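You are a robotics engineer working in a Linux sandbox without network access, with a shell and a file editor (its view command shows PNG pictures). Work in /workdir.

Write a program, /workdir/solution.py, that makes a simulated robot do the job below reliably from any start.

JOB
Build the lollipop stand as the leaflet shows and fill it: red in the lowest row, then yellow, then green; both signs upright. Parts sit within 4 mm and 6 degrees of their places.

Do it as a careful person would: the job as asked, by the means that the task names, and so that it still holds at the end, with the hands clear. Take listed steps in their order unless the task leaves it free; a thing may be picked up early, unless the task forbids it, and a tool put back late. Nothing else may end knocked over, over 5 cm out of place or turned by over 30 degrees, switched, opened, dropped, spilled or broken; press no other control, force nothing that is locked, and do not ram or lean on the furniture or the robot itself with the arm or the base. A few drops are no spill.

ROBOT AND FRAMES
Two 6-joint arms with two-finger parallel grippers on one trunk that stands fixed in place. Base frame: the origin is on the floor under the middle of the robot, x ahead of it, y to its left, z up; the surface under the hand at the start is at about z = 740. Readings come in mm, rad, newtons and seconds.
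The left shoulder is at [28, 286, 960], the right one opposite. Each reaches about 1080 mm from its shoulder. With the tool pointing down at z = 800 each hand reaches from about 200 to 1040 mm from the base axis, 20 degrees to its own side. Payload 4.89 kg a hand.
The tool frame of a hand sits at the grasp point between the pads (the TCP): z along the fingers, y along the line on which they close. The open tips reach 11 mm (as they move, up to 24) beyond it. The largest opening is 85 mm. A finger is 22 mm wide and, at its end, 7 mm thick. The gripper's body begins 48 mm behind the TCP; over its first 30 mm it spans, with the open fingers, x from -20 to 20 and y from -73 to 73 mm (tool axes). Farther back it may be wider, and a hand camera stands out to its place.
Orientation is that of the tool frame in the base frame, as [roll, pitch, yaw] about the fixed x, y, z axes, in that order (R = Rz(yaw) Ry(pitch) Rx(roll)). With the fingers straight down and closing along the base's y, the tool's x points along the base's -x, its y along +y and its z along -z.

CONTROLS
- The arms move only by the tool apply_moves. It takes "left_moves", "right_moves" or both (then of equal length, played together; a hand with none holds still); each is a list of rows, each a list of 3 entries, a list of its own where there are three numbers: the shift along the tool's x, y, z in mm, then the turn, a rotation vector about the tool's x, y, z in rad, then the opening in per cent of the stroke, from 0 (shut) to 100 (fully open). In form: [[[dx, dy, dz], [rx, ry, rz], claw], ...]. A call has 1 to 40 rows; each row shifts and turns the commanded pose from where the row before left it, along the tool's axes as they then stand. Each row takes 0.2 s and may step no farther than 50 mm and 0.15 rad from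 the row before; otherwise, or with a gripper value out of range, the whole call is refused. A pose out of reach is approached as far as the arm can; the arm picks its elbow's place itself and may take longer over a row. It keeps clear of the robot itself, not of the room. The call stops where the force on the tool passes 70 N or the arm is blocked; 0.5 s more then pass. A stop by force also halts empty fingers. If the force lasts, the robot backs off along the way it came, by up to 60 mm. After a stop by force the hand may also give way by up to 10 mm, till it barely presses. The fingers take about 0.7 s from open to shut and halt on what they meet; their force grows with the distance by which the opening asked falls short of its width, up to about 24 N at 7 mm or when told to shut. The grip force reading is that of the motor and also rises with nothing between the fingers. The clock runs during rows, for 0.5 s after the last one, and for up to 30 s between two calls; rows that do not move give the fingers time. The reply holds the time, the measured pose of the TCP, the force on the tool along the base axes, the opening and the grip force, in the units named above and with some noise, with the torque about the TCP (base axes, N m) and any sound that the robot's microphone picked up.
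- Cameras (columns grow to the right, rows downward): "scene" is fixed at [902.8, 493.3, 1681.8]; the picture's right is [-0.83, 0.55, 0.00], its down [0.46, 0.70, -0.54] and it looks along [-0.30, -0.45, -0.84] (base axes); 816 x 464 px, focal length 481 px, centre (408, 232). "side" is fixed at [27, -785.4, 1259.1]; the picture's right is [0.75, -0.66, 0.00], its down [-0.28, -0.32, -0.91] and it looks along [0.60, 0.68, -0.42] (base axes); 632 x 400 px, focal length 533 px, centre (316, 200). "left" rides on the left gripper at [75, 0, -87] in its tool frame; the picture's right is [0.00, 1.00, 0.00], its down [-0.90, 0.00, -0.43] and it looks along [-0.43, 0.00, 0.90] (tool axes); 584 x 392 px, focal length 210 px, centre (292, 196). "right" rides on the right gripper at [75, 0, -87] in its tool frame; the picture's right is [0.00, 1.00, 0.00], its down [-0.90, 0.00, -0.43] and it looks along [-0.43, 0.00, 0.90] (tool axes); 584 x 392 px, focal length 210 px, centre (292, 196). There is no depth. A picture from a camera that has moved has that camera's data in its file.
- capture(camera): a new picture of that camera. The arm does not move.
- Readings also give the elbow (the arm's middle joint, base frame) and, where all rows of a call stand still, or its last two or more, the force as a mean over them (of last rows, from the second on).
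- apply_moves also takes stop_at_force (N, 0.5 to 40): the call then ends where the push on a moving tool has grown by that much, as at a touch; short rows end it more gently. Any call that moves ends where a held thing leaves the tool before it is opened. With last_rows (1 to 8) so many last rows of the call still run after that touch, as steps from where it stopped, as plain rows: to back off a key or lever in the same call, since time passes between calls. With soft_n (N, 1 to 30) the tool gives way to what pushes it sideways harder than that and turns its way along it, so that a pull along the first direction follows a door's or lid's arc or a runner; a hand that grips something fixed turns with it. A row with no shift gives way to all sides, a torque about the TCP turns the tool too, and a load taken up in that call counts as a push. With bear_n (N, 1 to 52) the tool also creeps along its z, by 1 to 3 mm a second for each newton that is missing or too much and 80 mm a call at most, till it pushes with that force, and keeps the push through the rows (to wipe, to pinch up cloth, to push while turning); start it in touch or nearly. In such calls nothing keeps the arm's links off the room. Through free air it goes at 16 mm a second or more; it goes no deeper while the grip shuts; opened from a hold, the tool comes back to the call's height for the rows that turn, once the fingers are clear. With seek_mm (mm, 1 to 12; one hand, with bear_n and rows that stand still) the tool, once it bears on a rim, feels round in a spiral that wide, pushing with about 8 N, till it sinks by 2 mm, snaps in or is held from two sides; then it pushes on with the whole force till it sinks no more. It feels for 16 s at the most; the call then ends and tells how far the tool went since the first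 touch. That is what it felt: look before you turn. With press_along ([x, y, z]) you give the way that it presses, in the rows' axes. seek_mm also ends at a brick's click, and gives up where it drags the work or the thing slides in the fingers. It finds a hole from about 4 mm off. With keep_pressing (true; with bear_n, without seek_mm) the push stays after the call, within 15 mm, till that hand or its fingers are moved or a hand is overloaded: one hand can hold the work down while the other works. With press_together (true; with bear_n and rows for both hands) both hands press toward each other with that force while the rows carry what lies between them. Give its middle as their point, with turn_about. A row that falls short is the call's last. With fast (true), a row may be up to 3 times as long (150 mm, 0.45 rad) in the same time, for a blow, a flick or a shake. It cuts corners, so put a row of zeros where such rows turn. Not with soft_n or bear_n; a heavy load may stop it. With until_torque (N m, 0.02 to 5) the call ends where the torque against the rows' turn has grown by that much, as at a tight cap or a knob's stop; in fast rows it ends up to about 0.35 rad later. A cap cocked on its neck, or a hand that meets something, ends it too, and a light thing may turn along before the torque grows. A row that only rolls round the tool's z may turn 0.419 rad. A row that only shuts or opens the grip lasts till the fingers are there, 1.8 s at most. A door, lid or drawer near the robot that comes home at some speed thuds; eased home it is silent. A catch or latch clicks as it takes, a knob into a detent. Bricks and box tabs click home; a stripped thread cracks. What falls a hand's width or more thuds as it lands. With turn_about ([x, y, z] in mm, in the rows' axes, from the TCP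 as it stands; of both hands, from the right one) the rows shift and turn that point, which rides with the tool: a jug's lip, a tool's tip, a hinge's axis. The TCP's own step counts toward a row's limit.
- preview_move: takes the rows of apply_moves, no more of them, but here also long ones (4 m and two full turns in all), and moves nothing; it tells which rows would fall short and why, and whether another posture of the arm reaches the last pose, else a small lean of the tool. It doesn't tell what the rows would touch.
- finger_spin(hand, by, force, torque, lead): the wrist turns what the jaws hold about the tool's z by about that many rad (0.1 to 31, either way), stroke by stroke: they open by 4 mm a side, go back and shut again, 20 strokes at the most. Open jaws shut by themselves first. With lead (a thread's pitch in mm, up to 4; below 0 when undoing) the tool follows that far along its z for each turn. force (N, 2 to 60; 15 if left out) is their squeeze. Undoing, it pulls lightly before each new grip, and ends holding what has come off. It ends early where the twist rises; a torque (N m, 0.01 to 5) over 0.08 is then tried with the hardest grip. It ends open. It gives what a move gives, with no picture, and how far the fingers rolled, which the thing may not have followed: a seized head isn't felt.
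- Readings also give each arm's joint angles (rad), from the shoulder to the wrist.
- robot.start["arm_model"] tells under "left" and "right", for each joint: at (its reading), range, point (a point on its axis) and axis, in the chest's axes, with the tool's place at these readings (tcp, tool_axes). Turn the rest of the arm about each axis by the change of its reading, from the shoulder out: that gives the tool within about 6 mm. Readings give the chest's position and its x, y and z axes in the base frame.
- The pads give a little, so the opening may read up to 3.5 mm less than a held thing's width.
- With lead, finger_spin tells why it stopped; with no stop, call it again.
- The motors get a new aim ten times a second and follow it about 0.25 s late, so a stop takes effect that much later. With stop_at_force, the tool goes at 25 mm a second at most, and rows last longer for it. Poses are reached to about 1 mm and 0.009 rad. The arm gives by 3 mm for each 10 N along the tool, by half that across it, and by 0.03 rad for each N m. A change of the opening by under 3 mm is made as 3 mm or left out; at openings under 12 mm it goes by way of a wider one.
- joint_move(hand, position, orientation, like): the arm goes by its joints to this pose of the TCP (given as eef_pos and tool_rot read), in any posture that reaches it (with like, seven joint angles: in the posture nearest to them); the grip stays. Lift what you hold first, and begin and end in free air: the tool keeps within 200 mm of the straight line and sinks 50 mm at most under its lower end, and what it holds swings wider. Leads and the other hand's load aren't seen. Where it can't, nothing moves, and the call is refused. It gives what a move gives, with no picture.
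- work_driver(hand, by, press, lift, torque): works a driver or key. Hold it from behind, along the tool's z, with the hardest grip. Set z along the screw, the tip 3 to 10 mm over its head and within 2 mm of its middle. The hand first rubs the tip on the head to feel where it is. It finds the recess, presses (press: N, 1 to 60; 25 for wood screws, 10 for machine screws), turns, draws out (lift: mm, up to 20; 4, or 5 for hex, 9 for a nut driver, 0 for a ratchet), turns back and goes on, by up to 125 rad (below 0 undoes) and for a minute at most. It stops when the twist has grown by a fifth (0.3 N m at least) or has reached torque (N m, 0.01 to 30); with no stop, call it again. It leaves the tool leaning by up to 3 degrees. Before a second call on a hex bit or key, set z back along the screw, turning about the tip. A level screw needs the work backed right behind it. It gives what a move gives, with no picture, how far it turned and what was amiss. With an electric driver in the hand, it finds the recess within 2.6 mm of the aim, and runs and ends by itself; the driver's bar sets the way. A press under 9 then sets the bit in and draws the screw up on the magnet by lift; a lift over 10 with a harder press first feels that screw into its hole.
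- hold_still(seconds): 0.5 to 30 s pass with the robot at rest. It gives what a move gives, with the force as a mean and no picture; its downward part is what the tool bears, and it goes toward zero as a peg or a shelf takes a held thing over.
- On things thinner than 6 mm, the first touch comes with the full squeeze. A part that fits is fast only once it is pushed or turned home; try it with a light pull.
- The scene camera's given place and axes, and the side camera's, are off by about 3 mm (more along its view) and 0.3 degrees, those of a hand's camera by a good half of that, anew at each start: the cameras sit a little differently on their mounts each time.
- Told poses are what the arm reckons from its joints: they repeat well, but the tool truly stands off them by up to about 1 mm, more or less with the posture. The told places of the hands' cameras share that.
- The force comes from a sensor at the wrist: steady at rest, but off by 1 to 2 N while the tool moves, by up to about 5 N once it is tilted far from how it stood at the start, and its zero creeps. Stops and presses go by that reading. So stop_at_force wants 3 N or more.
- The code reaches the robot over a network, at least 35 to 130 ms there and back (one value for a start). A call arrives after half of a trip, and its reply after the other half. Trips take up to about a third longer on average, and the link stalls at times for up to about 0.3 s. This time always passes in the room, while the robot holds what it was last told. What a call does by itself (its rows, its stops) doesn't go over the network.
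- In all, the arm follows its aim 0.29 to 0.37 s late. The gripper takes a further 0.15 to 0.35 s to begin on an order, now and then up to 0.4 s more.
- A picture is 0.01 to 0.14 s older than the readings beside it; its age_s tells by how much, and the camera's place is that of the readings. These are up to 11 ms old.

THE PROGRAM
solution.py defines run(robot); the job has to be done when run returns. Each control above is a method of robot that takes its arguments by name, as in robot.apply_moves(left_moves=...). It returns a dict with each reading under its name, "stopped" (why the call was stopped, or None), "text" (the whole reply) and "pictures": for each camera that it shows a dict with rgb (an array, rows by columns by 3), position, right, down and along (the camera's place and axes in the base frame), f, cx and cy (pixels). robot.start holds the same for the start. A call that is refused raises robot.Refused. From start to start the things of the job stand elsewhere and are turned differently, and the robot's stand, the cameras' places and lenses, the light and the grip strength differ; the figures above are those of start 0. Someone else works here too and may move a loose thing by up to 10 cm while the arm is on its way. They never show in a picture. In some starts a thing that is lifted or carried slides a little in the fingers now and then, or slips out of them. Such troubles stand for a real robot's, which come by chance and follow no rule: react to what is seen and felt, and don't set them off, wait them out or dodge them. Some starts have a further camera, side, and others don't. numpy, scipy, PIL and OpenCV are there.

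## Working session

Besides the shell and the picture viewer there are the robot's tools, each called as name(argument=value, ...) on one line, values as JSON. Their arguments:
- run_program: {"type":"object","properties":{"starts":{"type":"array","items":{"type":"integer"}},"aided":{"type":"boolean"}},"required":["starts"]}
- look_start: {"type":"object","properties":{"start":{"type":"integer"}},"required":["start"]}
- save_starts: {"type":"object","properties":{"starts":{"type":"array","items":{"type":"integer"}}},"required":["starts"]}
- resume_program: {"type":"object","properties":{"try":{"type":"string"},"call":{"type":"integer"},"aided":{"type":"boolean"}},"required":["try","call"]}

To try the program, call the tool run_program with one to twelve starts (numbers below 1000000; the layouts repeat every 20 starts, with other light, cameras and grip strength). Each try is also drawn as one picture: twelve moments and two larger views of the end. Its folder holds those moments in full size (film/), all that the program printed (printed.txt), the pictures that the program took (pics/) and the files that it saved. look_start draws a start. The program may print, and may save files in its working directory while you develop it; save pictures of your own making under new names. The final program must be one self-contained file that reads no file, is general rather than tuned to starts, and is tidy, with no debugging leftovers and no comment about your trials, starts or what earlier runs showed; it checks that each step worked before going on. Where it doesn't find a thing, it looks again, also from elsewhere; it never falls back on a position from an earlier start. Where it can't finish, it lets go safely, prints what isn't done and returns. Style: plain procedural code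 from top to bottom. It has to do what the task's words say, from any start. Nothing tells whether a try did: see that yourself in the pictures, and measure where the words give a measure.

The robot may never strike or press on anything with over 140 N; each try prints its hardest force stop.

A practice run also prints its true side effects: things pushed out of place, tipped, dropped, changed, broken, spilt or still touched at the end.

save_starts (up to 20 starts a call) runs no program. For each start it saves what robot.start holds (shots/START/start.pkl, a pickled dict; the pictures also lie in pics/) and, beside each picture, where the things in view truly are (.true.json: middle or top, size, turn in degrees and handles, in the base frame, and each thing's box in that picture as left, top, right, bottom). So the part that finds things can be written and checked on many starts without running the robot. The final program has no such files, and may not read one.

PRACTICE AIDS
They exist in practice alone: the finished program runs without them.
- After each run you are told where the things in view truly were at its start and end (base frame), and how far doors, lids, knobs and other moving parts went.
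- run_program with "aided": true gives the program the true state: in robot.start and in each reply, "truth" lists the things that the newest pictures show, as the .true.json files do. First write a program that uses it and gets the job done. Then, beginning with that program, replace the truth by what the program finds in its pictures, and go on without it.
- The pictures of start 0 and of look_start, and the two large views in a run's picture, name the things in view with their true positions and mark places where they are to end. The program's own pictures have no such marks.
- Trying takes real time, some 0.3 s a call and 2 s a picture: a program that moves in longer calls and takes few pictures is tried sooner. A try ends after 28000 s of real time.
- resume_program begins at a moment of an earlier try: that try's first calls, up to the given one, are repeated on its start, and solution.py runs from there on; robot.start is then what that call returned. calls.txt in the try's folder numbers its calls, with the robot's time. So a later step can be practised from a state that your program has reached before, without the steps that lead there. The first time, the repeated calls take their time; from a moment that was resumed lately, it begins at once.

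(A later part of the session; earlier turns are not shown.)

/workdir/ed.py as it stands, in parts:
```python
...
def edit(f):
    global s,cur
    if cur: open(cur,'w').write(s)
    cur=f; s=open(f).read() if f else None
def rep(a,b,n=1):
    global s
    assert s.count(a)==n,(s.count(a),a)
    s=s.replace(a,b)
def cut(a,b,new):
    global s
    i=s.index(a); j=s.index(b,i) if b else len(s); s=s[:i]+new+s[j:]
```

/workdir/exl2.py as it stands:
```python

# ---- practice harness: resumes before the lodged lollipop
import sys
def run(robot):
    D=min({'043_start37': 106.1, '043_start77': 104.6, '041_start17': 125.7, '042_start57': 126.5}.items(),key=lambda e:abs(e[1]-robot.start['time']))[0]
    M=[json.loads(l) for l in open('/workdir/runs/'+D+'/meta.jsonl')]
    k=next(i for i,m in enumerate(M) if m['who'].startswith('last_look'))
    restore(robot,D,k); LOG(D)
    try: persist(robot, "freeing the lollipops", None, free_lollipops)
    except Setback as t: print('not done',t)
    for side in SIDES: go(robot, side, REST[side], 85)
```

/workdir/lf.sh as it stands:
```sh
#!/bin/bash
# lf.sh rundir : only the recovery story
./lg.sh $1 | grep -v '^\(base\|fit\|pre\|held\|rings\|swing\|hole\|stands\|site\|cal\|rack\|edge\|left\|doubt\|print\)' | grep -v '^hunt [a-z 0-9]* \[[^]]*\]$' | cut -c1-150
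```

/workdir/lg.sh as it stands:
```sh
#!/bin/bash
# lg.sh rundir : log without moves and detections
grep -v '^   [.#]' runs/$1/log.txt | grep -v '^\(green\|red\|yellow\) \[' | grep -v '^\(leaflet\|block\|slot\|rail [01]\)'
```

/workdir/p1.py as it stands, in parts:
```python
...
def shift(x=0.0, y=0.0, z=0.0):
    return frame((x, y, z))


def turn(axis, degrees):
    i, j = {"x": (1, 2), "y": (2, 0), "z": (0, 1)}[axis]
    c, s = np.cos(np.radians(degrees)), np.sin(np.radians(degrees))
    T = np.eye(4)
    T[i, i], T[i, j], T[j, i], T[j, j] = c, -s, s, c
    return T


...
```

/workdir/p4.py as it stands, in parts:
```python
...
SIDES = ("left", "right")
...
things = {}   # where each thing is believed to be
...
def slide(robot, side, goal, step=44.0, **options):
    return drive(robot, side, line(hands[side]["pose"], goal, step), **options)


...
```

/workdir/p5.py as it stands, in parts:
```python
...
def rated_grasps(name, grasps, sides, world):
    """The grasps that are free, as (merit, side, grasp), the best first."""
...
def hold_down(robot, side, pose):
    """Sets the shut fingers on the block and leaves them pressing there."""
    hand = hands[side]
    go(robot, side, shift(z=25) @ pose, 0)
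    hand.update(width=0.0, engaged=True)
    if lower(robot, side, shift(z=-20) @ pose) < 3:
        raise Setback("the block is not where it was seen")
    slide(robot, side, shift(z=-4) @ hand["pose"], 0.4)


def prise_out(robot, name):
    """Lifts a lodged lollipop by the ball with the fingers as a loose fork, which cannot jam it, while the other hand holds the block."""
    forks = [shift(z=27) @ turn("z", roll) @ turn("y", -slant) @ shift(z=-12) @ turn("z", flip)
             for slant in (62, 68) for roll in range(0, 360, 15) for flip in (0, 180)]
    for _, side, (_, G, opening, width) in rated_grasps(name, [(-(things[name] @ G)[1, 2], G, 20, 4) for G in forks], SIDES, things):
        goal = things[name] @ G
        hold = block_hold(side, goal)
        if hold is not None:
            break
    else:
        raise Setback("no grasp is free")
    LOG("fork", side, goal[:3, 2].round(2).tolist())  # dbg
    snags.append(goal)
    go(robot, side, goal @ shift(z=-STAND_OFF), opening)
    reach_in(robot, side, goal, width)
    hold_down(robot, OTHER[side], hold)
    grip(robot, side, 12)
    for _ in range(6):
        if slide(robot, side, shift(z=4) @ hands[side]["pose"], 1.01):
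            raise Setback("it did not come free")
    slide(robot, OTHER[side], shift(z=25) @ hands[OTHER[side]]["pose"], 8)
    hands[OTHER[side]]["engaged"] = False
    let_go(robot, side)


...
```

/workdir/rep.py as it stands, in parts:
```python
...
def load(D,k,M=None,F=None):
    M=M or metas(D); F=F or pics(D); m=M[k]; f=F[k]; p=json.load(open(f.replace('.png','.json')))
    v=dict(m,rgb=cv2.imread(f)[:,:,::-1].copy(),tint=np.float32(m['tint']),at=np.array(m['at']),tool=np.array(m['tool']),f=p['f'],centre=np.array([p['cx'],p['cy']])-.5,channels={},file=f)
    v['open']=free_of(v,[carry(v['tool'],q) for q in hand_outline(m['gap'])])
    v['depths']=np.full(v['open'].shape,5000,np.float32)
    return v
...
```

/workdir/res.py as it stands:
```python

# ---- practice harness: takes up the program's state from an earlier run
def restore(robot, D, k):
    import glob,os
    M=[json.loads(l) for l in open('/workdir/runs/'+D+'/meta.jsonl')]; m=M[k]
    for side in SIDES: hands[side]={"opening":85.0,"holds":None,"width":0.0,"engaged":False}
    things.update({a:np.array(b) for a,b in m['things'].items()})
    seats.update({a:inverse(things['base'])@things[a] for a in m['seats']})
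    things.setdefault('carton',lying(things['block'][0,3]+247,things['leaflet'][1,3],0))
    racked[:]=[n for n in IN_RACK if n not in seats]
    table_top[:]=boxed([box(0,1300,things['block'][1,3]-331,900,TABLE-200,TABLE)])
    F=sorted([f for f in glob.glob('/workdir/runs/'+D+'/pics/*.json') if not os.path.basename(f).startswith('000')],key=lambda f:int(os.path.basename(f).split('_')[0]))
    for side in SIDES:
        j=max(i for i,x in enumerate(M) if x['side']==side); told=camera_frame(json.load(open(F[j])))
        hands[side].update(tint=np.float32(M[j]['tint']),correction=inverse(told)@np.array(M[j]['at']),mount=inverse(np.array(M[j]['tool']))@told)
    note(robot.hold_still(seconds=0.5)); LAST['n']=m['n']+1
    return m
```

```bash
cd /workdir && for d in 066_start37 067_start77 068_start57; do ./lg.sh $d | grep -i "fork\|!!!\|=====" ; cat runs/$d/printed.txt | tail -3; done; grep -A22 "^fork" runs/066_start37/log.txt | cut -c1-170
```

```text
===== freeing the lollipops
fork right [0.04, 0.93, -0.37]
fork right [-0.2, 0.91, -0.37]
===== freeing the lollipops
fork right [0.03, 0.93, -0.37]
fork right [-0.22, 0.9, -0.36]
!!!!! freeing the lollipops it did not come free
fork right [-0.25, 0.89, -0.37]
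freeing the lollipops: it did not come free
===== freeing the lollipops
fork right [-0.19, 0.91, -0.37]
fork right [-0.22, 0.9, -0.37]
!!!!! freeing the lollipops it did not come free
fork right [0.24, 0.86, -0.44]
fork right [-0.09, 0.91, -0.41]
freeing the lollipops: it did not come free
fork right [0.04, 0.93, -0.37]
   .54 r t109 n1  at[ 685.3 -259.8  936.4] err[0. 0. 0. 0. 0. 0.] F[0.3, -0.6, 0.7] gap19.6  
   .55 r t116 n27  at[ 682.5 -344.6  824.6] err[ 0.2 -0.6  0.1 -0.1  0.3  0.1] F[2.1, -1.5, 3.8] gap19.6  
   .56 r t117 n1 {'stop_at_force': 8} at[ 683.5 -321.4  814.8] err[-0.3 -0.6  0.3 -0.1  0.2  0.1] F[2.2, -2.0, 3.7] gap19.6  
   .57 r t120 n6 {'stop_at_force': 8} at[ 686.6 -280.2  798.6] err[-0.1  0.7 -0.3  0.1 -0.4  0.2] F[1.8, -1.9, 3.0] gap19.6  
   .58 l t122 n1  at[ 400.5  599.9 1100.4] err[0. 0. 0. 0. 0. 0.] F[-0.2, 0.2, 0.0] gap0.0  
   .59 l t128 n21  at[ 608.8 -229.6  817.8] err[-1.7 -1.4  0.8  0.  -0.2  0.1] F[-0.3, -0.5, 0.3] gap0.0  
   .60 l t130 n1  at[ 607.5 -232.3  819.7] err[ 0.6  1.  -0.2  0.2 -0.2  0.1] F[-0.1, -0.2, 0.2] gap0.0  
   .61 l t133 n16 {'stop_at_force': 6} at[ 608.9 -232.1  793.9] err[  9.2  -0.3 -17.4  -0.    0.3  -0. ] F[-0.1, -0.8, 1.5] gap0.0 stopped in row 12 (left hand): the forc
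   .62 l t136 n11  at[ 608.8 -231.9  793.8] err[ 1.5 -0.  -3.6  0.1  0.3  0.1] F[1.2, -1.7, 7.8] gap0.0  
   .63 r t137 n1  at[ 686.2 -280.4  798.8] err[ 0.1 -0.1 -0.   0.   0.   0. ] F[2.2, -1.7, 3.0] gap11.6  
   .64 r t138 n4  at[ 686.2 -281.   802.3] err[-0.7  0.  -0.4 -0.1 -0.   0. ] F[2.8, -2.0, 2.7] gap12.0  
   .65 r t140 n4  at[ 686.7 -280.8  806.4] err[ 0.2  0.5  0.2  0.  -0.   0. ] F[3.3, -3.3, 0.8] gap12.0  
   .66 r t141 n4  at[ 686.1 -280.5  810.5] err[ 0.2 -0.6  0.2  0.   0.  -0. ] F[1.9, -1.8, 3.3] gap11.6  
   .67 r t143 n4  at[ 686.1 -280.8  814.3] err[-0.3  0.  -0.2  0.1 -0.  -0. ] F[2.0, -1.1, 2.9] gap11.6  
   .68 r t144 n4  at[ 685.8 -280.8  818.2] err[-0.1 -0.3  0.   0.   0.   0. ] F[2.1, -1.7, 2.9] gap11.6  
   .69 r t146 n4  at[ 685.4 -280.7  822.5] err[ 0.3 -0.4 -0.   0.   0.   0. ] F[2.2, -1.4, 2.9] gap11.6  
   .70 l t148 n4  at[ 608.  -231.6  814.5] err[-1.2  0.8  4.  -0.1 -0.  -0. ] F[0.1, -0.4, 0.1] gap0.0  
   .71 r t149 n1  at[ 685.6 -280.8  822.3] err[-0.1 -0.   0.   0.   0.   0. ] F[2.2, -1.4, 2.9] gap18.1  
   .72 r t151 n6  at[ 683.  -346.7  848.8] err[-0.2  0.1 -1.1 -0.1  0.   0. ] F[1.6, -1.0, 2.9] gap18.1  
   .73 r t154 n15  at[ 400.3 -600.2 1099.4] err[-0.3 -0.2  0.6  0.  -0.  -0. ] F[-0.1, 0.5, -0.6] gap17.6  
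   .74 r t156 n1  at[ 400.3 -600.2 1099.6] err[ 0.  -0.  -0.2  0.1  0.1 -0. ] F[0.0, 0.8, -0.4] gap85.3  
   .75 l t160 n17  at[ 559.2  260.3 1060.7] err[ 1.   0.3 -0.5  0.1 -0.1 -0.2] F[-0.1, 0.1, -0.3] gap0.0  
--
fork right [-0.2, 0.91, -0.37]
   .100 r t219 n1  at[ 697.1 -232.5  937.5] err[ 0.   0.1 -0.  -0.1  0.   0.1] F[0.3, -0.6, 1.0] gap20.0  
   .101 r t224 n23  at[ 715.  -315.4  823.9] err[-0.1 -0.6  0.4 -0.   0.2  0.1] F[1.5, -1.0, 4.0] gap20.0  
   .102 r t226 n1 {'stop_at_force': 8} at[ 710.7 -292.7  814.6] err[-0.3  0.   0.3  0.1  0.1 -0.1] F[1.4, -1.0, 3.4] gap20.0  
   .103 r t228 n6 {'stop_at_force': 8} at[ 701.7 -252.2  798.4] err[-0.1 -0.1 -0.2  0.3 -0.3  0.2] F[1.7, -1.1, 3.4] gap20.0  
   .104 l t230 n1  at[ 399.8  600.2 1100.5] err[0. 0. 0. 0. 0. 0.] F[-0.5, 0.0, -0.2] gap0.0  
   .105 l t236 n21  at[ 615.  -229.3  819.4] err[-2.   0.8  0.7 -0.   0.2 -0.2] F[-0.9, -0.3, 0.3] gap0.0  
   .106 l t236 n1  at[ 614.  -229.5  819.3] err[-1.   0.6  0.4 -0.   0.2 -0.2] F[-0.8, -0.1, 0.3] gap0.0  
   .107 l t240 n16 {'stop_at_force': 6} at[ 613.4 -229.4  793.9] err[ -8.7   0.7 -17.6  -0.1  -0.1   0.4] F[0.1, -0.6, 1.2] gap0.0 stopped in row 12 (left hand): the forc
   .108 l t242 n11  at[ 613.3 -229.4  793.8] err[-1.6  0.  -3.6 -0.  -0.1 -0. ] F[-0.7, 1.2, 8.3] gap0.0  
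   .109 r t244 n1  at[ 701.7 -251.7  798.6] err[ 0.1 -0.1 -0.   0.   0.   0. ] F[1.5, -1.2, 3.4] gap12.0  
   .110 r t245 n4  at[ 702.  -252.4  802.4] err[-0.5  0.1 -0.6 -0.1 -0.   0. ] F[1.6, -1.7, 3.9] gap12.0  
   .111 r t247 n4  at[ 701.8 -251.8  806.9] err[ 0.7 -0.   0.4  0.1  0.  -0. ] F[1.4, -1.1, 3.4] gap12.0  
   .112 r t248 n4  at[ 702.4 -252.1  810.1] err[-0.9  0.4 -0.1 -0.1 -0.  -0. ] F[1.6, -1.1, 3.1] gap12.0  
   .113 r t250 n4  at[ 702.1 -252.   814.3] err[ 0.3 -0.2  0.1  0.1  0.   0. ] F[1.6, -0.8, 3.4] gap12.0  
   .114 r t251 n4  at[ 702.2 -251.9  818.5] err[ 0.2  0.1 -0.   0.   0.   0. ] F[1.5, -0.9, 3.4] gap12.0  
   .115 r t253 n4  at[ 702.  -251.9  822.2] err[-0.2 -0.2  0.2  0.   0.   0. ] F[1.5, -0.7, 3.0] gap12.0  
   .116 l t254 n4  at[ 612.3 -229.4  815.2] err[1.6 0.2 3.  0.  0.1 0.1] F[-0.8, -0.2, -0.1] gap0.0  
   .117 r t256 n1  at[ 703.1 -252.5  821.8] err[-0.4  0.7 -0.6 -0.1 -0.   0. ] F[1.0, -0.9, 3.0] gap18.1  
   .118 r t258 n6  at[ 716.3 -316.   848.2] err[ 0.4 -0.8 -0.   0.1  0.  -0. ] F[0.9, -0.5, 3.5] gap18.1  
   .119 r t261 n13  at[ 400.  -600.  1100.2] err[ 0.   0.  -0.2  0.   0.1  0.1] F[-0.2, 0.3, -0.2] gap18.1  
   .120 r t263 n1  at[ 400.1 -599.9 1100.1] err[-0.1  0.1  0.1  0.1  0.1 -0. ] F[0.1, 0.3, 0.2] gap85.3  
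   .121 l t266 n13  at[ 558.9  260.5 1058.4] err[ 0.6  0.5  1.8  0.3 -0.5  0.1] F[-0.1, 0.5, -0.2] gap0.0  
```

```bash
cd /workdir && for d in 066_start37 067_start77 068_start57; do echo $d; grep "^fork\|^block\|!!!\|^red" runs/$d/log.txt | cut -c1-150 | grep -v "^red.*\[ *[45]" ; done; ls runs/068_start57/film runs/068_start57/pics | head -60
```

```text
066_start37
fork right [0.04, 0.93, -0.37]
block 0.92 [ 636. -284.  740.    0.    0.   16.]
red [ 697.5 -242.5  820. ] [ 697.  -241.8  821.9] [0.08, 0.02, -1.0] 0.92 0.27
red [ 640. -485.  753.] [ 638.1 -486.9  752.5] [0.63, 0.76, -0.13] 0.9 0.51
red [ 642.5 -465.   767. ] [ 638.1 -487.   752.5] [0.63, 0.76, -0.13] 0.9 0.51
red [ 702.5 -262.5  781. ] [ 703.4 -259.4  786.1] [0.74, -0.33, -0.59] 0.36 0.16
fork right [-0.2, 0.91, -0.37]
block 0.92 [ 640. -280.  740.    0.    0.   16.]
red [ 707.5 -205.   753. ] [ 707.2 -204.9  752.5] [0.17, -0.94, -0.3] 0.86 0.42
red [ 640. -485.  753.] [ 638.1 -487.   752.5] [0.63, 0.76, -0.13] 0.9 0.46
067_start77
fork right [0.03, 0.93, -0.37]
block 0.92 [ 632. -284.  740.    0.    0.   12.]
red [ 697.5 -245.   820. ] [ 697.  -243.2  822.1] [0.07, 0.02, -1.0] 0.92 0.27
red [ 637.5 -487.5  753. ] [ 637.6 -487.6  752.5] [0.63, 0.76, -0.14] 0.9 0.5
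red [ 642.5 -467.5  767. ] [ 637.6 -487.6  752.5] [0.63, 0.76, -0.14] 0.9 0.5
red [ 702.5 -265.   781. ] [ 703.8 -262.2  782.6] [0.77, -0.3, -0.56] 0.4 0.22
fork right [-0.22, 0.9, -0.36]
!!!!! freeing the lollipops it did not come free
block 0.87 [ 636. -268.  740.    0.    0.   20.]
red [ 692.5 -222.5  820. ] [ 691.6 -222.9  821.7] [0.14, 0.07, -0.99] 0.9 0.1
red [ 640. -485.  753.] [ 637.6 -487.5  752.5] [0.64, 0.76, -0.15] 0.89 0.38
red [ 642.5 -465.   767. ] [ 637.6 -487.5  752.5] [0.64, 0.76, -0.15] 0.89 0.38
red [772.5 212.5 781. ] [777.6 219.3 780.5] [0.09, 0.89, 0.44] 0.49 0.26
fork right [-0.25, 0.89, -0.37]
block 0.86 [ 640. -268.  740.    0.    0.   20.]
red [ 677.5 -202.5  781. ] [ 680.1 -205.4  781.5] [0.74, -0.6, -0.32] 0.91 0.74
red [ 637.5 -487.5  753. ] [ 637.5 -487.4  752.5] [0.63, 0.76, -0.13] 0.9 0.47
068_start57
fork right [-0.19, 0.91, -0.37]
block 0.92 [ 624. -288.  740.    0.    0.   20.]
red [ 685. -240.  820.] [ 683.6 -238.7  822.6] [0.05, -0.01, -1.0] 0.94 0.29
red [ 637.5 -485.   753. ] [ 639.5 -485.6  749.3] [0.23, 0.91, 0.36] 0.68 0.45
red [ 642.5 -465.   767. ] [ 636.9 -485.8  752.5] [0.63, 0.76, -0.14] 0.88 0.4
red [ 687.5 -260.   781. ] [ 687.  -259.3  778.9] [-0.11, 0.57, 0.81] 0.41 0.2
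fork right [-0.22, 0.9, -0.37]
!!!!! freeing the lollipops it did not come free
block 0.91 [ 624. -284.  740.    0.    0.   24.]
red [ 682.5 -232.5  820. ] [ 682.  -234.3  822.9] [0.1, -0.12, -0.99] 0.94 0.16
red [ 640.  -482.5  753. ] [ 639.5 -485.7  749.9] [0.23, 0.92, 0.33] 0.7 0.49
red [ 637.5 -462.5  767. ] [ 636.8 -485.8  752.5] [0.63, 0.76, -0.14] 0.87 0.38
fork right [0.24, 0.86, -0.44]
block 0.87 [ 640. -268.  740.    0.    0.   36.]
red [ 690.  -207.5  820. ] [ 688.7 -207.5  822.1] [0.25, -0.45, -0.86] 0.83 0.02
red [ 640.  -482.5  753. ] [ 639.5 -484.9  749.8] [0.24, 0.91, 0.33] 0.7 0.41
red [ 642.5 -462.5  767. ] [ 639.7 -484.5  751. ] [0.24, 0.92, 0.3] 0.71 0.63
fork right [-0.09, 0.91, -0.41]
block 0.83 [ 652. -252.  740.    0.    0.   52.]
red [ 687.5 -180.   820. ] [ 684.6 -178.7  821.9] [0.22, 0.3, -0.93] 0.79 0.14
red [ 642.5 -477.5  753. ] [ 640.  -484.6  750.6] [0.22, 0.92, 0.32] 0.71 0.63
runs/068_start57/film:
00_126s.png
01_146s.png
02_174s.png
03_194s.png
04_235s.png
05_282s.png
06_319s.png
07_377s.png
08_422s.png
09_471s.png
10_571s.png
11_602s.png

runs/068_start57/pics:
069_right.json
069_right.png
099_left.json
099_left.png
103_left.json
103_left.png
108_right.json
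108_right.png
111_right.json
111_right.png
113_right.json
113_right.png
116_right.json
116_right.png
120_right.json
120_right.png
122_right.json
122_right.png
124_right.json
124_right.png
126_right.json
126_right.png
151_left.json
151_left.png
153_left.json
153_left.png
158_right.json
158_right.png
160_right.json
160_right.png
162_right.json
162_right.png
165_right.json
165_right.png
169_right.json
169_right.png
171_right.json
171_right.png
173_right.json
173_right.png
175_right.json
175_right.png
203_left.json
203_left.png
205_left.json
```

View /workdir/runs/068_start57/film.png

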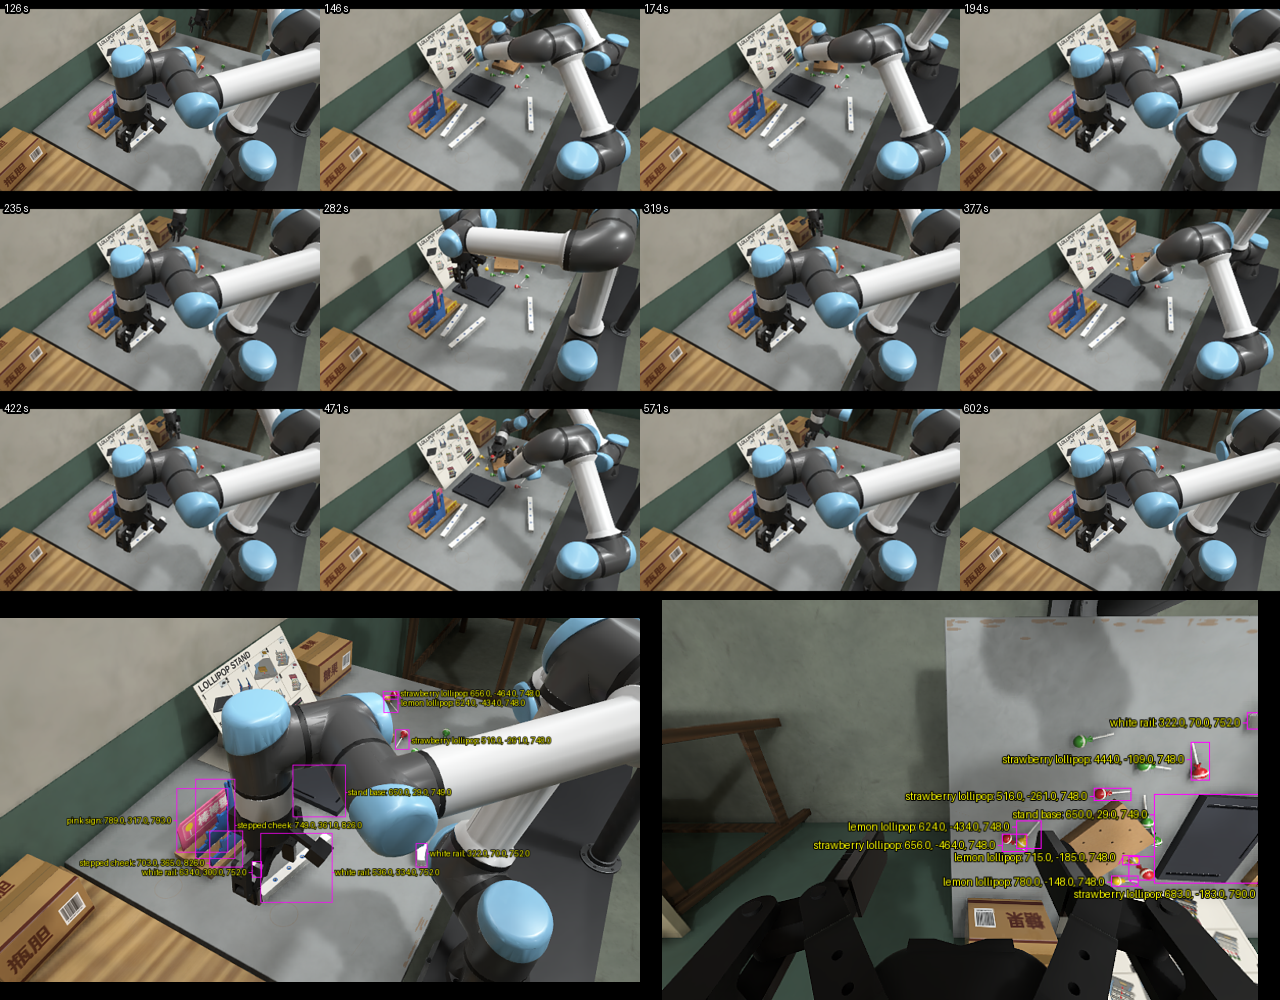

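```bash
cd /workdir && for d in 059_start77 060_start77 061_start37 062_start17 063_start57 064_start57 065_start17; do echo == $d; cat runs/$d/printed.txt | cut -c1-140 | head -14; grep -m3 " l t\| r t" runs/$d/log.txt >/dev/null; grep "stop_at_force': 6" runs/$d/log.txt | cut -c1-90; done
```

```text
== 059_start77
28
left 2.9556707250325354 [-0.25, -0.84, -0.48]
Traceback (most recent call last):
  File "solution.py", line 2143, in run
    go(robot,side,T@G@shift(z=-70),opening); last_look(robot,side,name); goal=things[name]@G
                                             ~~~~~~~~~^^^^^^^^^^^^^^^^^
  File "solution.py", line 1538, in last_look
    raise Setback("it is not where it was seen")
<run_path>.Setback: it is not where it was seen
== 060_start77
28
left 2.9556707250325354 [-0.25, -0.84, -0.48]
None
grip 0.2 [-0.9, 1.4, 0.5] [-1.6, -0.2, 10.5] 12.6 
up 3.4 [1.9, 4.5, -4.7] [-3.2, -2.6, 13.0] 12.6 
up 8.5 [-0.3, 1.2, 0.3] [-2.7, -0.6, 10.9] 12.6 
up 12.0 [-0.6, 1.3, 0.1] [-2.7, -0.5, 10.8] 12.6 
up 16.4 [-0.7, 1.2, -0.1] [-2.8, -0.7, 10.8] 12.6 
up 21.0 [-0.4, 1.1, -0.2] [-2.3, -0.8, 10.7] 12.6 
up 24.5 [-0.4, 1.1, 0.2] [-2.8, -0.7, 10.6] 12.6 
up 28.6 [-0.3, 1.4, 0.0] [-2.8, -0.7, 11.0] 12.6 
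up 33.0 [-0.7, 1.4, 0.3] [-2.6, -0.3, 10.4] 12.6 
up 37.5 [-0.7, 1.0, 0.0] [-2.6, -0.6, 10.4] 12.6 
grip 37.1 [-0.8, 1.2, 0.3] [-2.8, -0.4, 10.5] 0.0 
   .65 r t133 n16 {'stop_at_force': 6} at[ 602.6 -296.2  794.1] err[ -8.3  -0.3 -18.   -0.
== 061_start37
29
left 3.3526230703221236 [-0.24, -0.84, -0.48]
None
grip 0.2 [1.3, -1.9, -0.4] [-0.2, -0.2, 10.1] 12.0 
up 3.2 [3.5, -0.8, -3.3] [-2.1, -2.0, 11.1] 12.5 
up 8.3 [1.2, -2.2, -0.4] [0.3, 0.4, 10.4] 12.0 
up 12.5 [1.4, -1.8, -0.7] [0.3, 0.3, 10.4] 12.0 
up 16.2 [1.5, -2.0, -0.8] [0.1, 0.5, 10.4] 12.0 
up 20.5 [1.3, -2.3, -0.8] [0.1, 0.3, 10.6] 12.0 
up 24.3 [1.4, -2.2, -0.9] [-0.1, 0.6, 10.7] 12.0 
up 29.0 [1.4, -2.1, -0.5] [-0.2, 0.4, 10.4] 12.0 
up 33.0 [1.5, -1.9, -0.7] [0.0, 0.2, 10.4] 12.0 
up 37.1 [1.2, -2.0, -0.7] [-0.1, 0.6, 10.3] 12.0 
grip 37.4 [1.2, -1.9, -0.4] [0.1, 0.4, 10.3] 0.0 
   .63 r t132 n16 {'stop_at_force': 6} at[ 604.9 -301.   794.2] err[ -8.6  -0.6 -18.    0.
== 062_start17
29
left 2.982430264248615 [-0.25, -0.84, -0.47]
None
grip 0.1 [0.8, -1.2, -2.6] [-0.6, 0.6, 10.0] 12.0 
up 4.0 [3.3, -1.4, -6.1] [-7.6, -2.3, 14.6] 12.0 
up 7.9 [0.2, -1.9, -2.3] [-0.7, -1.5, 10.0] 12.0 
up 12.2 [0.8, -1.6, -2.4] [-0.4, -1.8, 10.1] 12.0 
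up 16.6 [0.2, -1.8, -1.9] [-0.3, -1.7, 10.0] 12.0 
up 20.5 [0.3, -1.8, -2.2] [-0.6, -1.7, 9.9] 12.0 
up 24.5 [0.5, -2.0, -2.5] [-0.6, -1.9, 9.7] 12.0 
up 28.9 [0.4, -2.1, -2.4] [-0.5, -1.7, 10.1] 12.0 
up 32.9 [0.4, -2.0, -2.5] [-0.8, -1.9, 10.3] 12.0 
up 37.0 [0.3, -2.0, -2.3] [-0.4, -1.7, 9.7] 12.0 
grip 37.2 [0.5, -2.2, -2.5] [-0.5, -1.7, 10.1] 0.0 
   .70 r t153 n16 {'stop_at_force': 6} at[ 604.9 -301.1  794.5] err[ -9.   -0.5 -18.1   0.
== 063_start57
28
left 3.3542297011190443 [-0.23, -0.84, -0.5]
None
grip -0.1 [0.7, 1.3, -1.1] [-1.6, -1.1, 12.5] 11.5 
up 3.2 [4.1, 3.8, -5.6] [-8.9, -5.4, 23.4] 11.5 
up 8.0 [0.5, 1.0, -0.9] [-0.5, -1.8, 12.4] 11.5 
up 12.1 [0.1, 1.0, -0.9] [-0.5, -2.3, 12.1] 11.5 
up 16.5 [0.5, 1.3, -1.1] [-0.7, -2.2, 12.3] 11.5 
up 20.0 [0.0, 0.7, -1.1] [-0.9, -2.3, 12.2] 11.5 
up 24.8 [-0.2, 1.4, -0.8] [-0.5, -2.0, 12.1] 11.5 
up 28.3 [0.3, 0.9, -1.2] [-0.5, -2.2, 12.2] 11.5 
up 32.6 [0.6, 0.6, -1.1] [-0.7, -2.0, 11.8] 11.5 
up 36.6 [0.3, 1.0, -1.0] [-0.8, -2.0, 12.4] 11.5 
grip 36.8 [0.3, 1.5, -0.9] [-0.9, -1.9, 12.0] 0.0 
   .70 r t152 n16 {'stop_at_force': 6} at[ 607.9 -303.6  794.1] err[ -8.6  -0.2 -17.9   0.
== 064_start57
28
left 3.3542297011190443 [-0.23, -0.84, -0.5]
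None
grip -0.1 [2.3, -2.4, -0.2] [-1.5, -0.6, 11.3] 3.6 
up 2.4 [6.5, -2.2, -11.5] [-21.5, -11.4, 47.7] 4.0 
up 5.3 [5.3, 6.5, -8.5] [-2.3, -4.3, 19.9] 3.6 
up 9.3 [6.4, 9.1, -9.2] [-4.1, -5.3, 26.4] 3.6 
up 11.9 [3.9, 9.6, -15.8] [-10.0, -10.2, 41.3] 3.6 
up 16.0 [6.8, -0.6, -13.7] [-3.0, -3.2, 35.2] 3.6 
up 18.2 [2.2, 0.1, -3.9] [-0.3, -0.3, 5.9] 3.6 stopped in row 4 (right hand): the force on the tool passed 
grip 17.3 [-0.6, -1.0, -3.5] [0.1, -1.6, 6.4] 3.2 
up 55.0 [5.0, 8.1, -11.0] [-4.4, -7.3, 30.1] 4.0 
   .71 r t153 n16 {'stop_at_force': 6} at[ 608.  -303.9  794. ] err[ -8.3  -0.5 -17.9   0.
== 065_start17
29
left 2.982430264248615 [-0.25, -0.84, -0.47]
None
grip -1.3 [4.8, -5.8, -3.5] [-9.6, -2.4, 23.8] 3.6 
up 2.1 [5.1, -10.9, -11.3] [-4.5, -1.7, 21.8] 3.6 
up 5.5 [5.3, 0.6, -9.6] [-4.1, -3.9, 18.1] 3.6 
up 8.4 [3.9, 1.7, -13.0] [-2.1, -1.6, 22.2] 3.6 
up 12.7 [5.2, 5.0, -14.0] [-2.1, -4.2, 22.7] 3.6 
up 17.3 [7.1, 1.8, -16.2] [-25.5, -8.2, 56.8] 3.6 
up 22.5 [2.7, 0.7, -2.7] [-2.3, -0.2, 5.5] 3.6 stopped in row 4 (right hand): the force on the tool passed 
grip 20.4 [0.5, -1.4, -3.8] [-0.1, -0.1, 0.6] 3.6 
up 59.5 [3.3, 3.5, -10.2] [-1.3, -3.1, 18.1] 4.0 
   .70 r t152 n15 {'stop_at_force': 6} at[ 604.1 -301.1  794.3] err[ -8.3  -0.1 -18.3  -0.
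```

```bash
cd /workdir && python - <<'EOF'
exec(open('ed.py').read())
edit('p5.py')
cut('    forks = [shift(z=27)','        goal = things[name] @ G\n        hold','''    forks = [(0.05 * (68 - slant) + 2.0 * bool(flip), shift(z=27) @ turn("z", roll) @ turn("y", -slant) @ shift(z=-12) @ turn("z", flip), 20, 4)
             for slant in (62, 68) for roll in range(0, 360, 15) for flip in (0, 180)]
    for _, side, (_, G, opening, width) in rated_grasps(name, forks, SIDES, things):
''')
rep('slide(robot, side, shift(z=-4) @ hand["pose"], 0.4)','slide(robot, side, shift(z=-7) @ hand["pose"], 0.7)')
edit(None)
EOF
./build.sh p1.py p2.py p3.py dbg.py p4.py p5.py res.py exl2.py
```

```text
(no output)
```

resume_program(try="042_start57", call=54)

```text
start 57: the program ran to its end; ended at 244 s after 50 calls; force stops 0; side effects: none; picture: runs/069_start57/film.png
truly, at the start (base frame, mm): stand base middle [650.0, 29.0, 749.0], turned 176.0 degrees; stepped cheek middle [749.0, 361.0, 826.0], turned -95.0 degrees; stepped cheek middle [703.0, 365.0, 826.0], turned -95.0 degrees; price plate middle [692.0, 241.0, 767.0], turned -95.0 degrees; pink sign middle [789.0, 317.0, 793.0], turned -95.0 degrees; white rail middle [536.0, 334.0, 752.0], turned -102.0 degrees; strawberry lollipop middle [444.0, -109.0, 748.0], turned 121.0 degrees; strawberry lollipop middle [656.0, -464.0, 748.0], turned -42.0 degrees; strawberry lollipop middle [516.0, -261.0, 748.0], turned -1.0 degrees; strawberry lollipop middle [685.0, -269.0, 790.0], turned -109.0 degrees; white rail middle [322.0, 70.0, 752.0], turned 113.0 degrees; lemon lollipop middle [713.0, -186.0, 748.0], turned -155.0 degrees; lemon lollipop middle [780.0, -148.0, 748.0], turned -15.0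 degrees; lemon lollipop middle [624.0, -434.0, 748.0], turned -117.0 degrees; lemon lollipop middle [754.0, -278.0, 748.0], turned 115.0 degrees; white rail middle [634.0, 300.0, 752.0], turned -86.0 degrees
truly, at the end (base frame, mm): stand base middle [650.0, 29.0, 749.0], turned 176.0 degrees; stepped cheek middle [749.0, 361.0, 826.0], turned -95.0 degrees; stepped cheek middle [703.0, 365.0, 826.0], turned -95.0 degrees; price plate middle [692.0, 241.0, 767.0], turned -95.0 degrees; pink sign middle [789.0, 317.0, 793.0], turned -95.0 degrees; white rail middle [536.0, 334.0, 752.0], turned -102.0 degrees; strawberry lollipop middle [444.0, -109.0, 748.0], turned 121.0 degrees; strawberry lollipop middle [656.0, -464.0, 748.0], turned -42.0 degrees; strawberry lollipop middle [516.0, -261.0, 748.0], turned -1.0 degrees; strawberry lollipop middle [683.0, -253.0, 776.0], turned -162.0 degrees; white rail middle [322.0, 70.0, 752.0], turned 113.0 degrees; lemon lollipop middle [713.0, -186.0, 748.0], turned -155.0 degrees; lemon lollipop middle [780.0, -148.0, 748.0], turned -15.0 degrees; lemon lollipop middle [624.0, -434.0, 748.0], turned -117.0 degrees; lemon lollipop middle [754.0, -278.0, 748.0], turned 115.0 degrees; white rail middle [634.0, 300.0, 752.0], turned -86.0 degrees
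```

resume_program(try="043_start77", call=47)

```text
start 77: the program ran to its end; ended at 203 s after 45 calls; force stops 0; side effects: none; picture: runs/070_start77/film.png
truly, at the start (base frame, mm): stand base middle [650.0, 29.0, 749.0], turned 176.0 degrees; stepped cheek middle [749.0, 361.0, 826.0], turned -95.0 degrees; stepped cheek middle [703.0, 365.0, 826.0], turned -95.0 degrees; price plate middle [692.0, 241.0, 767.0], turned -95.0 degrees; pink sign middle [789.0, 317.0, 793.0], turned -95.0 degrees; white rail middle [536.0, 334.0, 752.0], turned -102.0 degrees; strawberry lollipop middle [444.0, -109.0, 748.0], turned 121.0 degrees; strawberry lollipop middle [656.0, -464.0, 748.0], turned -42.0 degrees; strawberry lollipop middle [516.0, -261.0, 748.0], turned -1.0 degrees; strawberry lollipop middle [685.0, -269.0, 790.0], turned -109.0 degrees; white rail middle [322.0, 70.0, 752.0], turned 113.0 degrees; lemon lollipop middle [713.0, -186.0, 748.0], turned -155.0 degrees; lemon lollipop middle [780.0, -148.0, 748.0], turned -15.0 degrees; lemon lollipop middle [624.0, -434.0, 748.0], turned -117.0 degrees; lemon lollipop middle [754.0, -278.0, 748.0], turned 115.0 degrees; white rail middle [634.0, 300.0, 752.0], turned -86.0 degrees
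truly, at the end (base frame, mm): stand base middle [650.0, 29.0, 749.0], turned 176.0 degrees; stepped cheek middle [749.0, 361.0, 826.0], turned -95.0 degrees; stepped cheek middle [703.0, 365.0, 826.0], turned -95.0 degrees; price plate middle [692.0, 241.0, 767.0], turned -95.0 degrees; pink sign middle [789.0, 317.0, 793.0], turned -95.0 degrees; white rail middle [536.0, 334.0, 752.0], turned -102.0 degrees; strawberry lollipop middle [444.0, -109.0, 748.0], turned 121.0 degrees; strawberry lollipop middle [656.0, -464.0, 748.0], turned -42.0 degrees; strawberry lollipop middle [516.0, -261.0, 748.0], turned -1.0 degrees; strawberry lollipop middle [691.0, -278.0, 770.0], turned 138.0 degrees; white rail middle [322.0, 70.0, 752.0], turned 113.0 degrees; lemon lollipop middle [713.0, -186.0, 748.0], turned -155.0 degrees; lemon lollipop middle [780.0, -148.0, 748.0], turned -15.0 degrees; lemon lollipop middle [624.0, -434.0, 748.0], turned -117.0 degrees; lemon lollipop middle [754.0, -278.0, 748.0], turned 115.0 degrees; white rail middle [634.0, 300.0, 752.0], turned -86.0 degrees
```

```bash
cd /workdir && for d in 069_start57 070_start77; do echo $d; grep "^fork\|^block\|!!!" runs/$d/log.txt | cut -c1-150;  grep -A16 -m1 "^fork" runs/$d/log.txt | tail -9| cut -c1-140; done
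```

```text
069_start57
fork left [-0.23, -0.84, -0.5]
block 0.89 [ 608. -292.  740.    0.    0.    0.]
   .69 r t146 n1  at[ 400.3 -600.2 1100.3] err[0.  0.1 0.1 0.  0.  0. ] F[0.3, 0.5, 0.2] gap0.0  
   .70 r t152 n21  at[ 603.3 -299.1  818.9] err[-0.2 -0.9  0.3 -0.1  0.2 -0.4] F[0.4, -0.6, 1.6] gap0.0  
   .71 r t154 n15 {'stop_at_force': 6} at[ 604.  -300.1  793.9] err[  8.4   0.3 -17.8   0.1   0.2   0.1] F[0.2, -0.3, 2.4] gap0.0 stopped in
   .72 r t157 n11  at[ 603.9 -300.1  793.8] err[ 2.9 -0.1 -6.3 -0.   0.3 -0.1] F[-2.2, -0.1, 19.0] gap0.0  
   .73 l t158 n1  at[ 688.3 -257.5  801.1] err[-0.3 -0.3 -0.2  0.   0.   0. ] F[0.4, 1.1, -0.4] gap11.5  
   .74 l t160 n4  at[ 689.2 -256.1  804.5] err[ 1.3  0.4 -1.1 -0.1  0.2 -0.1] F[3.5, 5.6, -4.8] gap12.1  
   .75 l t162 n4  at[ 687.9 -257.8  809.5] err[-1.9 -0.7  1.2  0.1 -0.2  0.1] F[0.5, 1.0, -0.8] gap11.5  
   .76 l t163 n4  at[ 687.3 -257.5  812.8] err[ 0.6 -0.7  0.2  0.   0.   0. ] F[0.6, 0.8, -1.2] gap11.5  
   .77 l t165 n4  at[ 687.7 -257.2  816.9] err[ 0.1  0.3 -0.4  0.   0.   0. ] F[0.2, 0.8, -1.3] gap11.5  
070_start77
fork left [-0.25, -0.84, -0.48]
block 0.9 [ 612. -296.  740.    0.    0.  172.]
   .62 r t124 n1  at[ 400.8 -599.9 1100.5] err[-0.1  0.  -0.   0.   0.   0. ] F[-0.5, -0.5, -0.1] gap0.0  
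   .63 r t127 n11  at[ 601.5 -296.2  818.8] err[ 1.3 -0.3 -0.1  0.4  0.5  0. ] F[-1.4, -0.1, 0.9] gap0.0  
   .64 r t128 n1  at[ 603.2 -296.2  818.9] err[-0.3 -0.3  0.5 -0.2 -0.4 -0.1] F[-1.2, -0.4, 0.6] gap0.0  
   .65 r t130 n15 {'stop_at_force': 6} at[ 603.1 -296.3  794. ] err[ -8.7  -0.4 -17.7  -0.4  -0.4  -0.1] F[-0.9, 0.2, 1.6] gap0.0 stopped in
   .66 r t133 n11  at[ 603.2 -296.2  793.9] err[-3.   0.1 -6.2  0.2  0.2 -0.1] F[-3.6, -0.2, 17.3] gap0.0  
   .67 l t135 n1  at[ 687.7 -259.8  801.2] err[-0.5 -0.  -0.4 -0.1 -0.1 -0. ] F[0.3, 0.1, -0.9] gap12.6  
   .68 l t136 n4  at[ 688.1 -258.7  803.2] err[ 2.3  0.1 -0.1 -0.   0.1 -0.1] F[-0.5, 7.8, -3.7] gap12.9  
   .69 l t138 n4  at[ 688.1 -259.9  809.3] err[-2.4  0.4  0.  -0.1 -0.1  0. ] F[-0.3, 1.0, 0.1] gap12.6  
   .70 l t140 n4  at[ 688.1 -260.1  813. ] err[ 0.2  0.1  0.3  0.1  0.1 -0. ] F[-0.5, 1.2, -0.3] gap12.6  
```

```bash
cd /workdir && ./lf.sh 056_start238 | grep -v "^peer\|^sits" | awk '/!!!!!/ && !f {f=NR} {a[NR]=$0} END {for(i=(f>12?f-12:1);i<=f+14;i++) print a[i]}'; sed -n 1,60p fake.py
```

```text
# offline: rebuilds the program's state after learn_table from an earlier try's pictures
exec(open('/workdir/rep.py').read())
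def snap(*a): pass
def log(*a): pass
def off(*a): return ''
def picture(f):
    p=json.load(open(f.replace('.png','.json'))); p['rgb']=cv2.imread(f)[:,:,::-1].copy(); return p
def number(f): return int(os.path.basename(f).split('_')[0])
def seen(D,n):
    f=glob.glob(f'{D}/pics/{n:03d}_*.png')[0]; side='left' if 'left' in f else 'right'
    class R:
        def capture(s,camera): return {'pictures':{side:picture(f)}}
    return take_picture(R(),side)
def learn(D):
    if os.path.exists(D.replace('runs/','st/')+'.pkl'): return load_state(D)
    F=pics(D)
    class R:
        def capture(s,camera):
            f=F.pop(0); assert camera in f,(camera,f); return {'pictures':{camera:picture(f)}}
    g=globals(); real=g['drive']
    def drive(robot,side,poses,**o): hands[side]['pose']=poses[-1]; hands[side]['gap']=hands[side]['opening']
    g['drive']=drive
    for side in SIDES:
        told=camera_frame(json.load(open(f'{D}/pics/000_{side}.json')))
        mount=frame((75,0,-87),np.array([[0,1,0],[-.9,0,-.43],[-.43,0,.9]]).T); u,_,w=np.linalg.svd(mount[:3,:3]); mount[:3,:3]=u@w
        hands[side]={"opening":85.0,"holds":None,"engaged":False,"width":0.0,"gap":85.0,"mount":mount,"pose":told@inverse(mount)}
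    learn_table(R(),0); g['drive']=real
    for side in SIDES: hands[side]['pose']=REST[side]
    os.makedirs('st',exist_ok=True); pickle.dump((hands,things,list(racked),list(table_top)),open(D.replace('runs/','st/')+'.pkl','wb'))
def load_state(D):
    h,t,r,tt=pickle.load(open(D.replace('runs/','st/')+'.pkl','rb'))
    hands.update(h); things.clear(); things.update(t); racked[:]=r; table_top[:]=tt; seats.clear(); fallen.clear()
def seat(name,S):
    seats[name]=S; things[name]=things['base']@S
    if name in racked: racked.remove(name)grep: runs/056_start238/log.txt: No such file or directory
```

```bash
cd /workdir && cat runs/056_start238/printed.txt | head -8; ls runs/056_start238 | head; cat mcl.py; cat mt.py
```

```text
yellow lollipop 4: it slipped out of the fingers
yellow lollipop 4: no loose one is to be seen
yellow lollipop 4: no loose one is to be seen
yellow lollipop 4: no loose one is to be seen
yellow lollipop 4: no loose one is to be seen
yellow lollipop 4: no loose one is to be seen
yellow lollipop 4: no loose one is to be seen
yellow lollipop 4: no loose one is to be seen
calls.txt
film
film.png
pics
printed.txt
solution.py

# planner-level Monte Carlo: a lollipop that has rolled against something
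import sys
exec(open('fake.py').read())
def LOG(*a): pass
def built(D,k):
    learn(D)
    for n in list(things):
        if kind_of(n)=='rail': del things[n]
    seat('cheek 1',SEATS['cheek'][0]); seat('cheek 2',SEATS['cheek'][1]); seat('plate',SEATS['plate'][0])
    for i in range(3): seat(f'rail {i+1}',SEATS['rail'][i])
    H=list(hole_seats().items())
    for n,S in H[:k]:
        del things[loose(kind_of(n))[0]]; seat(n,S)
    hole=H[k][0]; name=loose(kind_of(hole))[0]; return hole,name
def rolled(name,rng):
    obs=[s for n,T in things.items() if n!=name for s in solids_of(n,T)]
    edge=corners_of(table_top[0])[0,1]
    while True:
        p=things['base'][:3,3]+np.r_[rng.normal(size=2)*60,BALL]+np.r_[rng.choice([-1,1])*100,rng.choice([-1,0,1])*150,0]
        d=turn('z',rng.uniform(0,360))[:3,0]
        P=p+d*np.arange(0,rng.uniform(100,600),1.0)[:,None]
        room=nearness(np.array([[solid(shift(*q),radius=BALL)] for q in P]),obs)
        if room[0]<1: continue
        hit=np.flatnonzero(room<0.3)
        if not len(hit) and rng.random()<0.8: continue
        q=P[hit[0]-1] if len(hit) else P[-1]
        if q[0]>things["leaflet"][0,3] and abs(q[1]-things["leaflet"][1,3])<215 or q[1]<edge+15 or q[0]<things['block'][0,3]-420 or q[1]>640: continue
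        for _ in range(20):
            T=pointing(q,(turn("z",heading(d)+rng.choice([-90,90])+rng.normal()*20)@turn('y',8.5))[:3,0])
            if nearness(np.array([solids_of(name,T)[1:]]),obs)[0]>-0.5: return T
class Dry(Exception): pass
def go(*a,**k): raise Dry
if __name__=='__main__':
  seed=int(sys.argv[1]); rng=np.random.default_rng(seed); Ds=sorted('runs/'+os.path.basename(f)[:-4] for f in glob.glob('st/05*.pkl'))
  for it in range(int(sys.argv[2])):
    D=Ds[rng.integers(len(Ds))]; k=int(rng.integers(12)); hole,name=built(D,k); things[name]=T=rolled(name,rng); snags[:]=[np.eye(4)]
    t=time.time(); near=min((nearness(np.array([solids_of(name,T)[:1]]),solids_of(n,U))[0],n) for n,U in things.items() if n!=name)
    way=best_plan([name],stances(hole)); how='direct' if way else None
    if not way:
        way=aside_plan(name,stances(hole),things); how='aside' if way else None
    if not way:
        try: drag(None,name)
        except Dry: how='DRAG'
        except Setback: how='NONE'
    print(seed,it,D[-3:],k,near[1],round(near[0]),(T[:2,3]-things['block'][:2,3]).round(),round(heading(T[:3,2])),how,way and round(way['merit'],1),round(time.time()-t,1),flush=True)
    if how in('DRAG','NONE'): pickle.dump((D,k,T),open(f'st/mcl_{seed}_{it}.pkl','wb'))
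# montage of a run's pictures: mt.py dir first last [step] [scale]
import sys,glob,os,cv2,numpy as np
D=sys.argv[1]; a,b=int(sys.argv[2]),int(sys.argv[3]); st=int(sys.argv[4]) if len(sys.argv)>4 else 1; sc=float(sys.argv[5]) if len(sys.argv)>5 else .55
F=sorted([f for f in glob.glob(f'runs/{D}/pics/*.png') if a<=int(os.path.basename(f).split('_')[0])<=b],key=lambda f:int(os.path.basename(f).split('_')[0]))[::st]
ims=[]
for f in F:
    im=cv2.resize(cv2.imread(f),(int(584*sc),int(392*sc)),interpolation=cv2.INTER_AREA); cv2.putText(im,os.path.basename(f)[:-4],(3,14),0,.45,(0,255,255),1); ims.append(im)
c=int(1300/(584*sc)); ims+=[np.zeros_like(ims[0])]*(-len(ims)%c)
cv2.imwrite('v/a.png',np.vstack([np.hstack(ims[i:i+c]) for i in range(0,len(ims),c)])); print(len(F))
```

```bash
cd /workdir && python - <<'EOF'
import re
L=open('runs/056_start238/calls.txt').read().splitlines()
print(len(L)); 
idx=[i for i,l in enumerate(L) if 'left the' in l or 'slip' in l or 'thud' in l]
print(idx); 
for l in L[:3]: print(l[:200])
for i in idx[:2]:
    for l in L[i-14:i+2]: print(l[:170])
EOF
```

```text
953
[]
1 1.9 s apply_moves
2 3.3 s apply_moves
3 3.4 s capture
```

```bash
cd /workdir && export OMP_NUM_THREADS=1 && python - <<'EOF'
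import json,glob,os,numpy as np
F=sorted(glob.glob('runs/056_start238/pics/*.json'),key=lambda f:int(os.path.basename(f).split('_')[0]))
L=dict((int(l.split()[0]),l.split()[1]) for l in open('runs/056_start238/calls.txt'))
for f in F:
    n=int(os.path.basename(f).split('_')[0])
    if 480<n<560:
        p=json.load(open(f)); print(n,L.get(n),os.path.basename(f),np.round(p['position']),np.round(p['along'],2))
EOF
```

```text
486 1000.0 486_right.json [ 425. -134.  955.] [ 0.92  0.   -0.4 ]
490 1015.9 490_right.json [ 684. -278.  933.] [ 0.26  0.13 -0.96]
495 1022.2 495_right.json [ 726. -256.  926.] [ 0.26  0.12 -0.96]
499 1027.6 499_right.json [491. -26. 929.] [ 0.79 -0.46 -0.4 ]
508 1044.2 508_right.json [449.  -3. 957.] [ 0.79 -0.45 -0.41]
512 1049.3 512_right.json [ 525. -492.  942.] [ 0.07 -0.06 -1.  ]
517 1064.0 517_right.json [ 551. -514.  927.] [ 0.07 -0.06 -1.  ]
521 1070.3 521_right.json [471. -43. 901.] [ 0.98  0.   -0.2 ]
526 1075.2 526_right.json [414. -43. 918.] [ 0.98  0.   -0.21]
530 1105.5 530_right.json [ 800. -207.  925.] [-0.3   0.31 -0.9 ]
541 1123.7 541_right.json [ 481. -355. 1163.] [ 0.18  0.   -0.98]
543 1126.8 543_right.json [ 636. -355. 1148.] [ 0.43 -0.   -0.9 ]
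545 1128.7 545_right.json [ 636.  -55. 1148.] [ 0.43  0.   -0.9 ]
547 1132.0 547_right.json [ 481.  -55. 1163.] [ 0.18  0.   -0.98]
551 1138.7 551_left.json [ 480.  305. 1164.] [ 0.18  0.   -0.98]
554 1141.5 554_left.json [ 635.  305. 1147.] [ 0.43 -0.   -0.9 ]
558 1150.3 558_right.json [ 538.   43. 1041.] [ 0.38 -0.66 -0.65]
```

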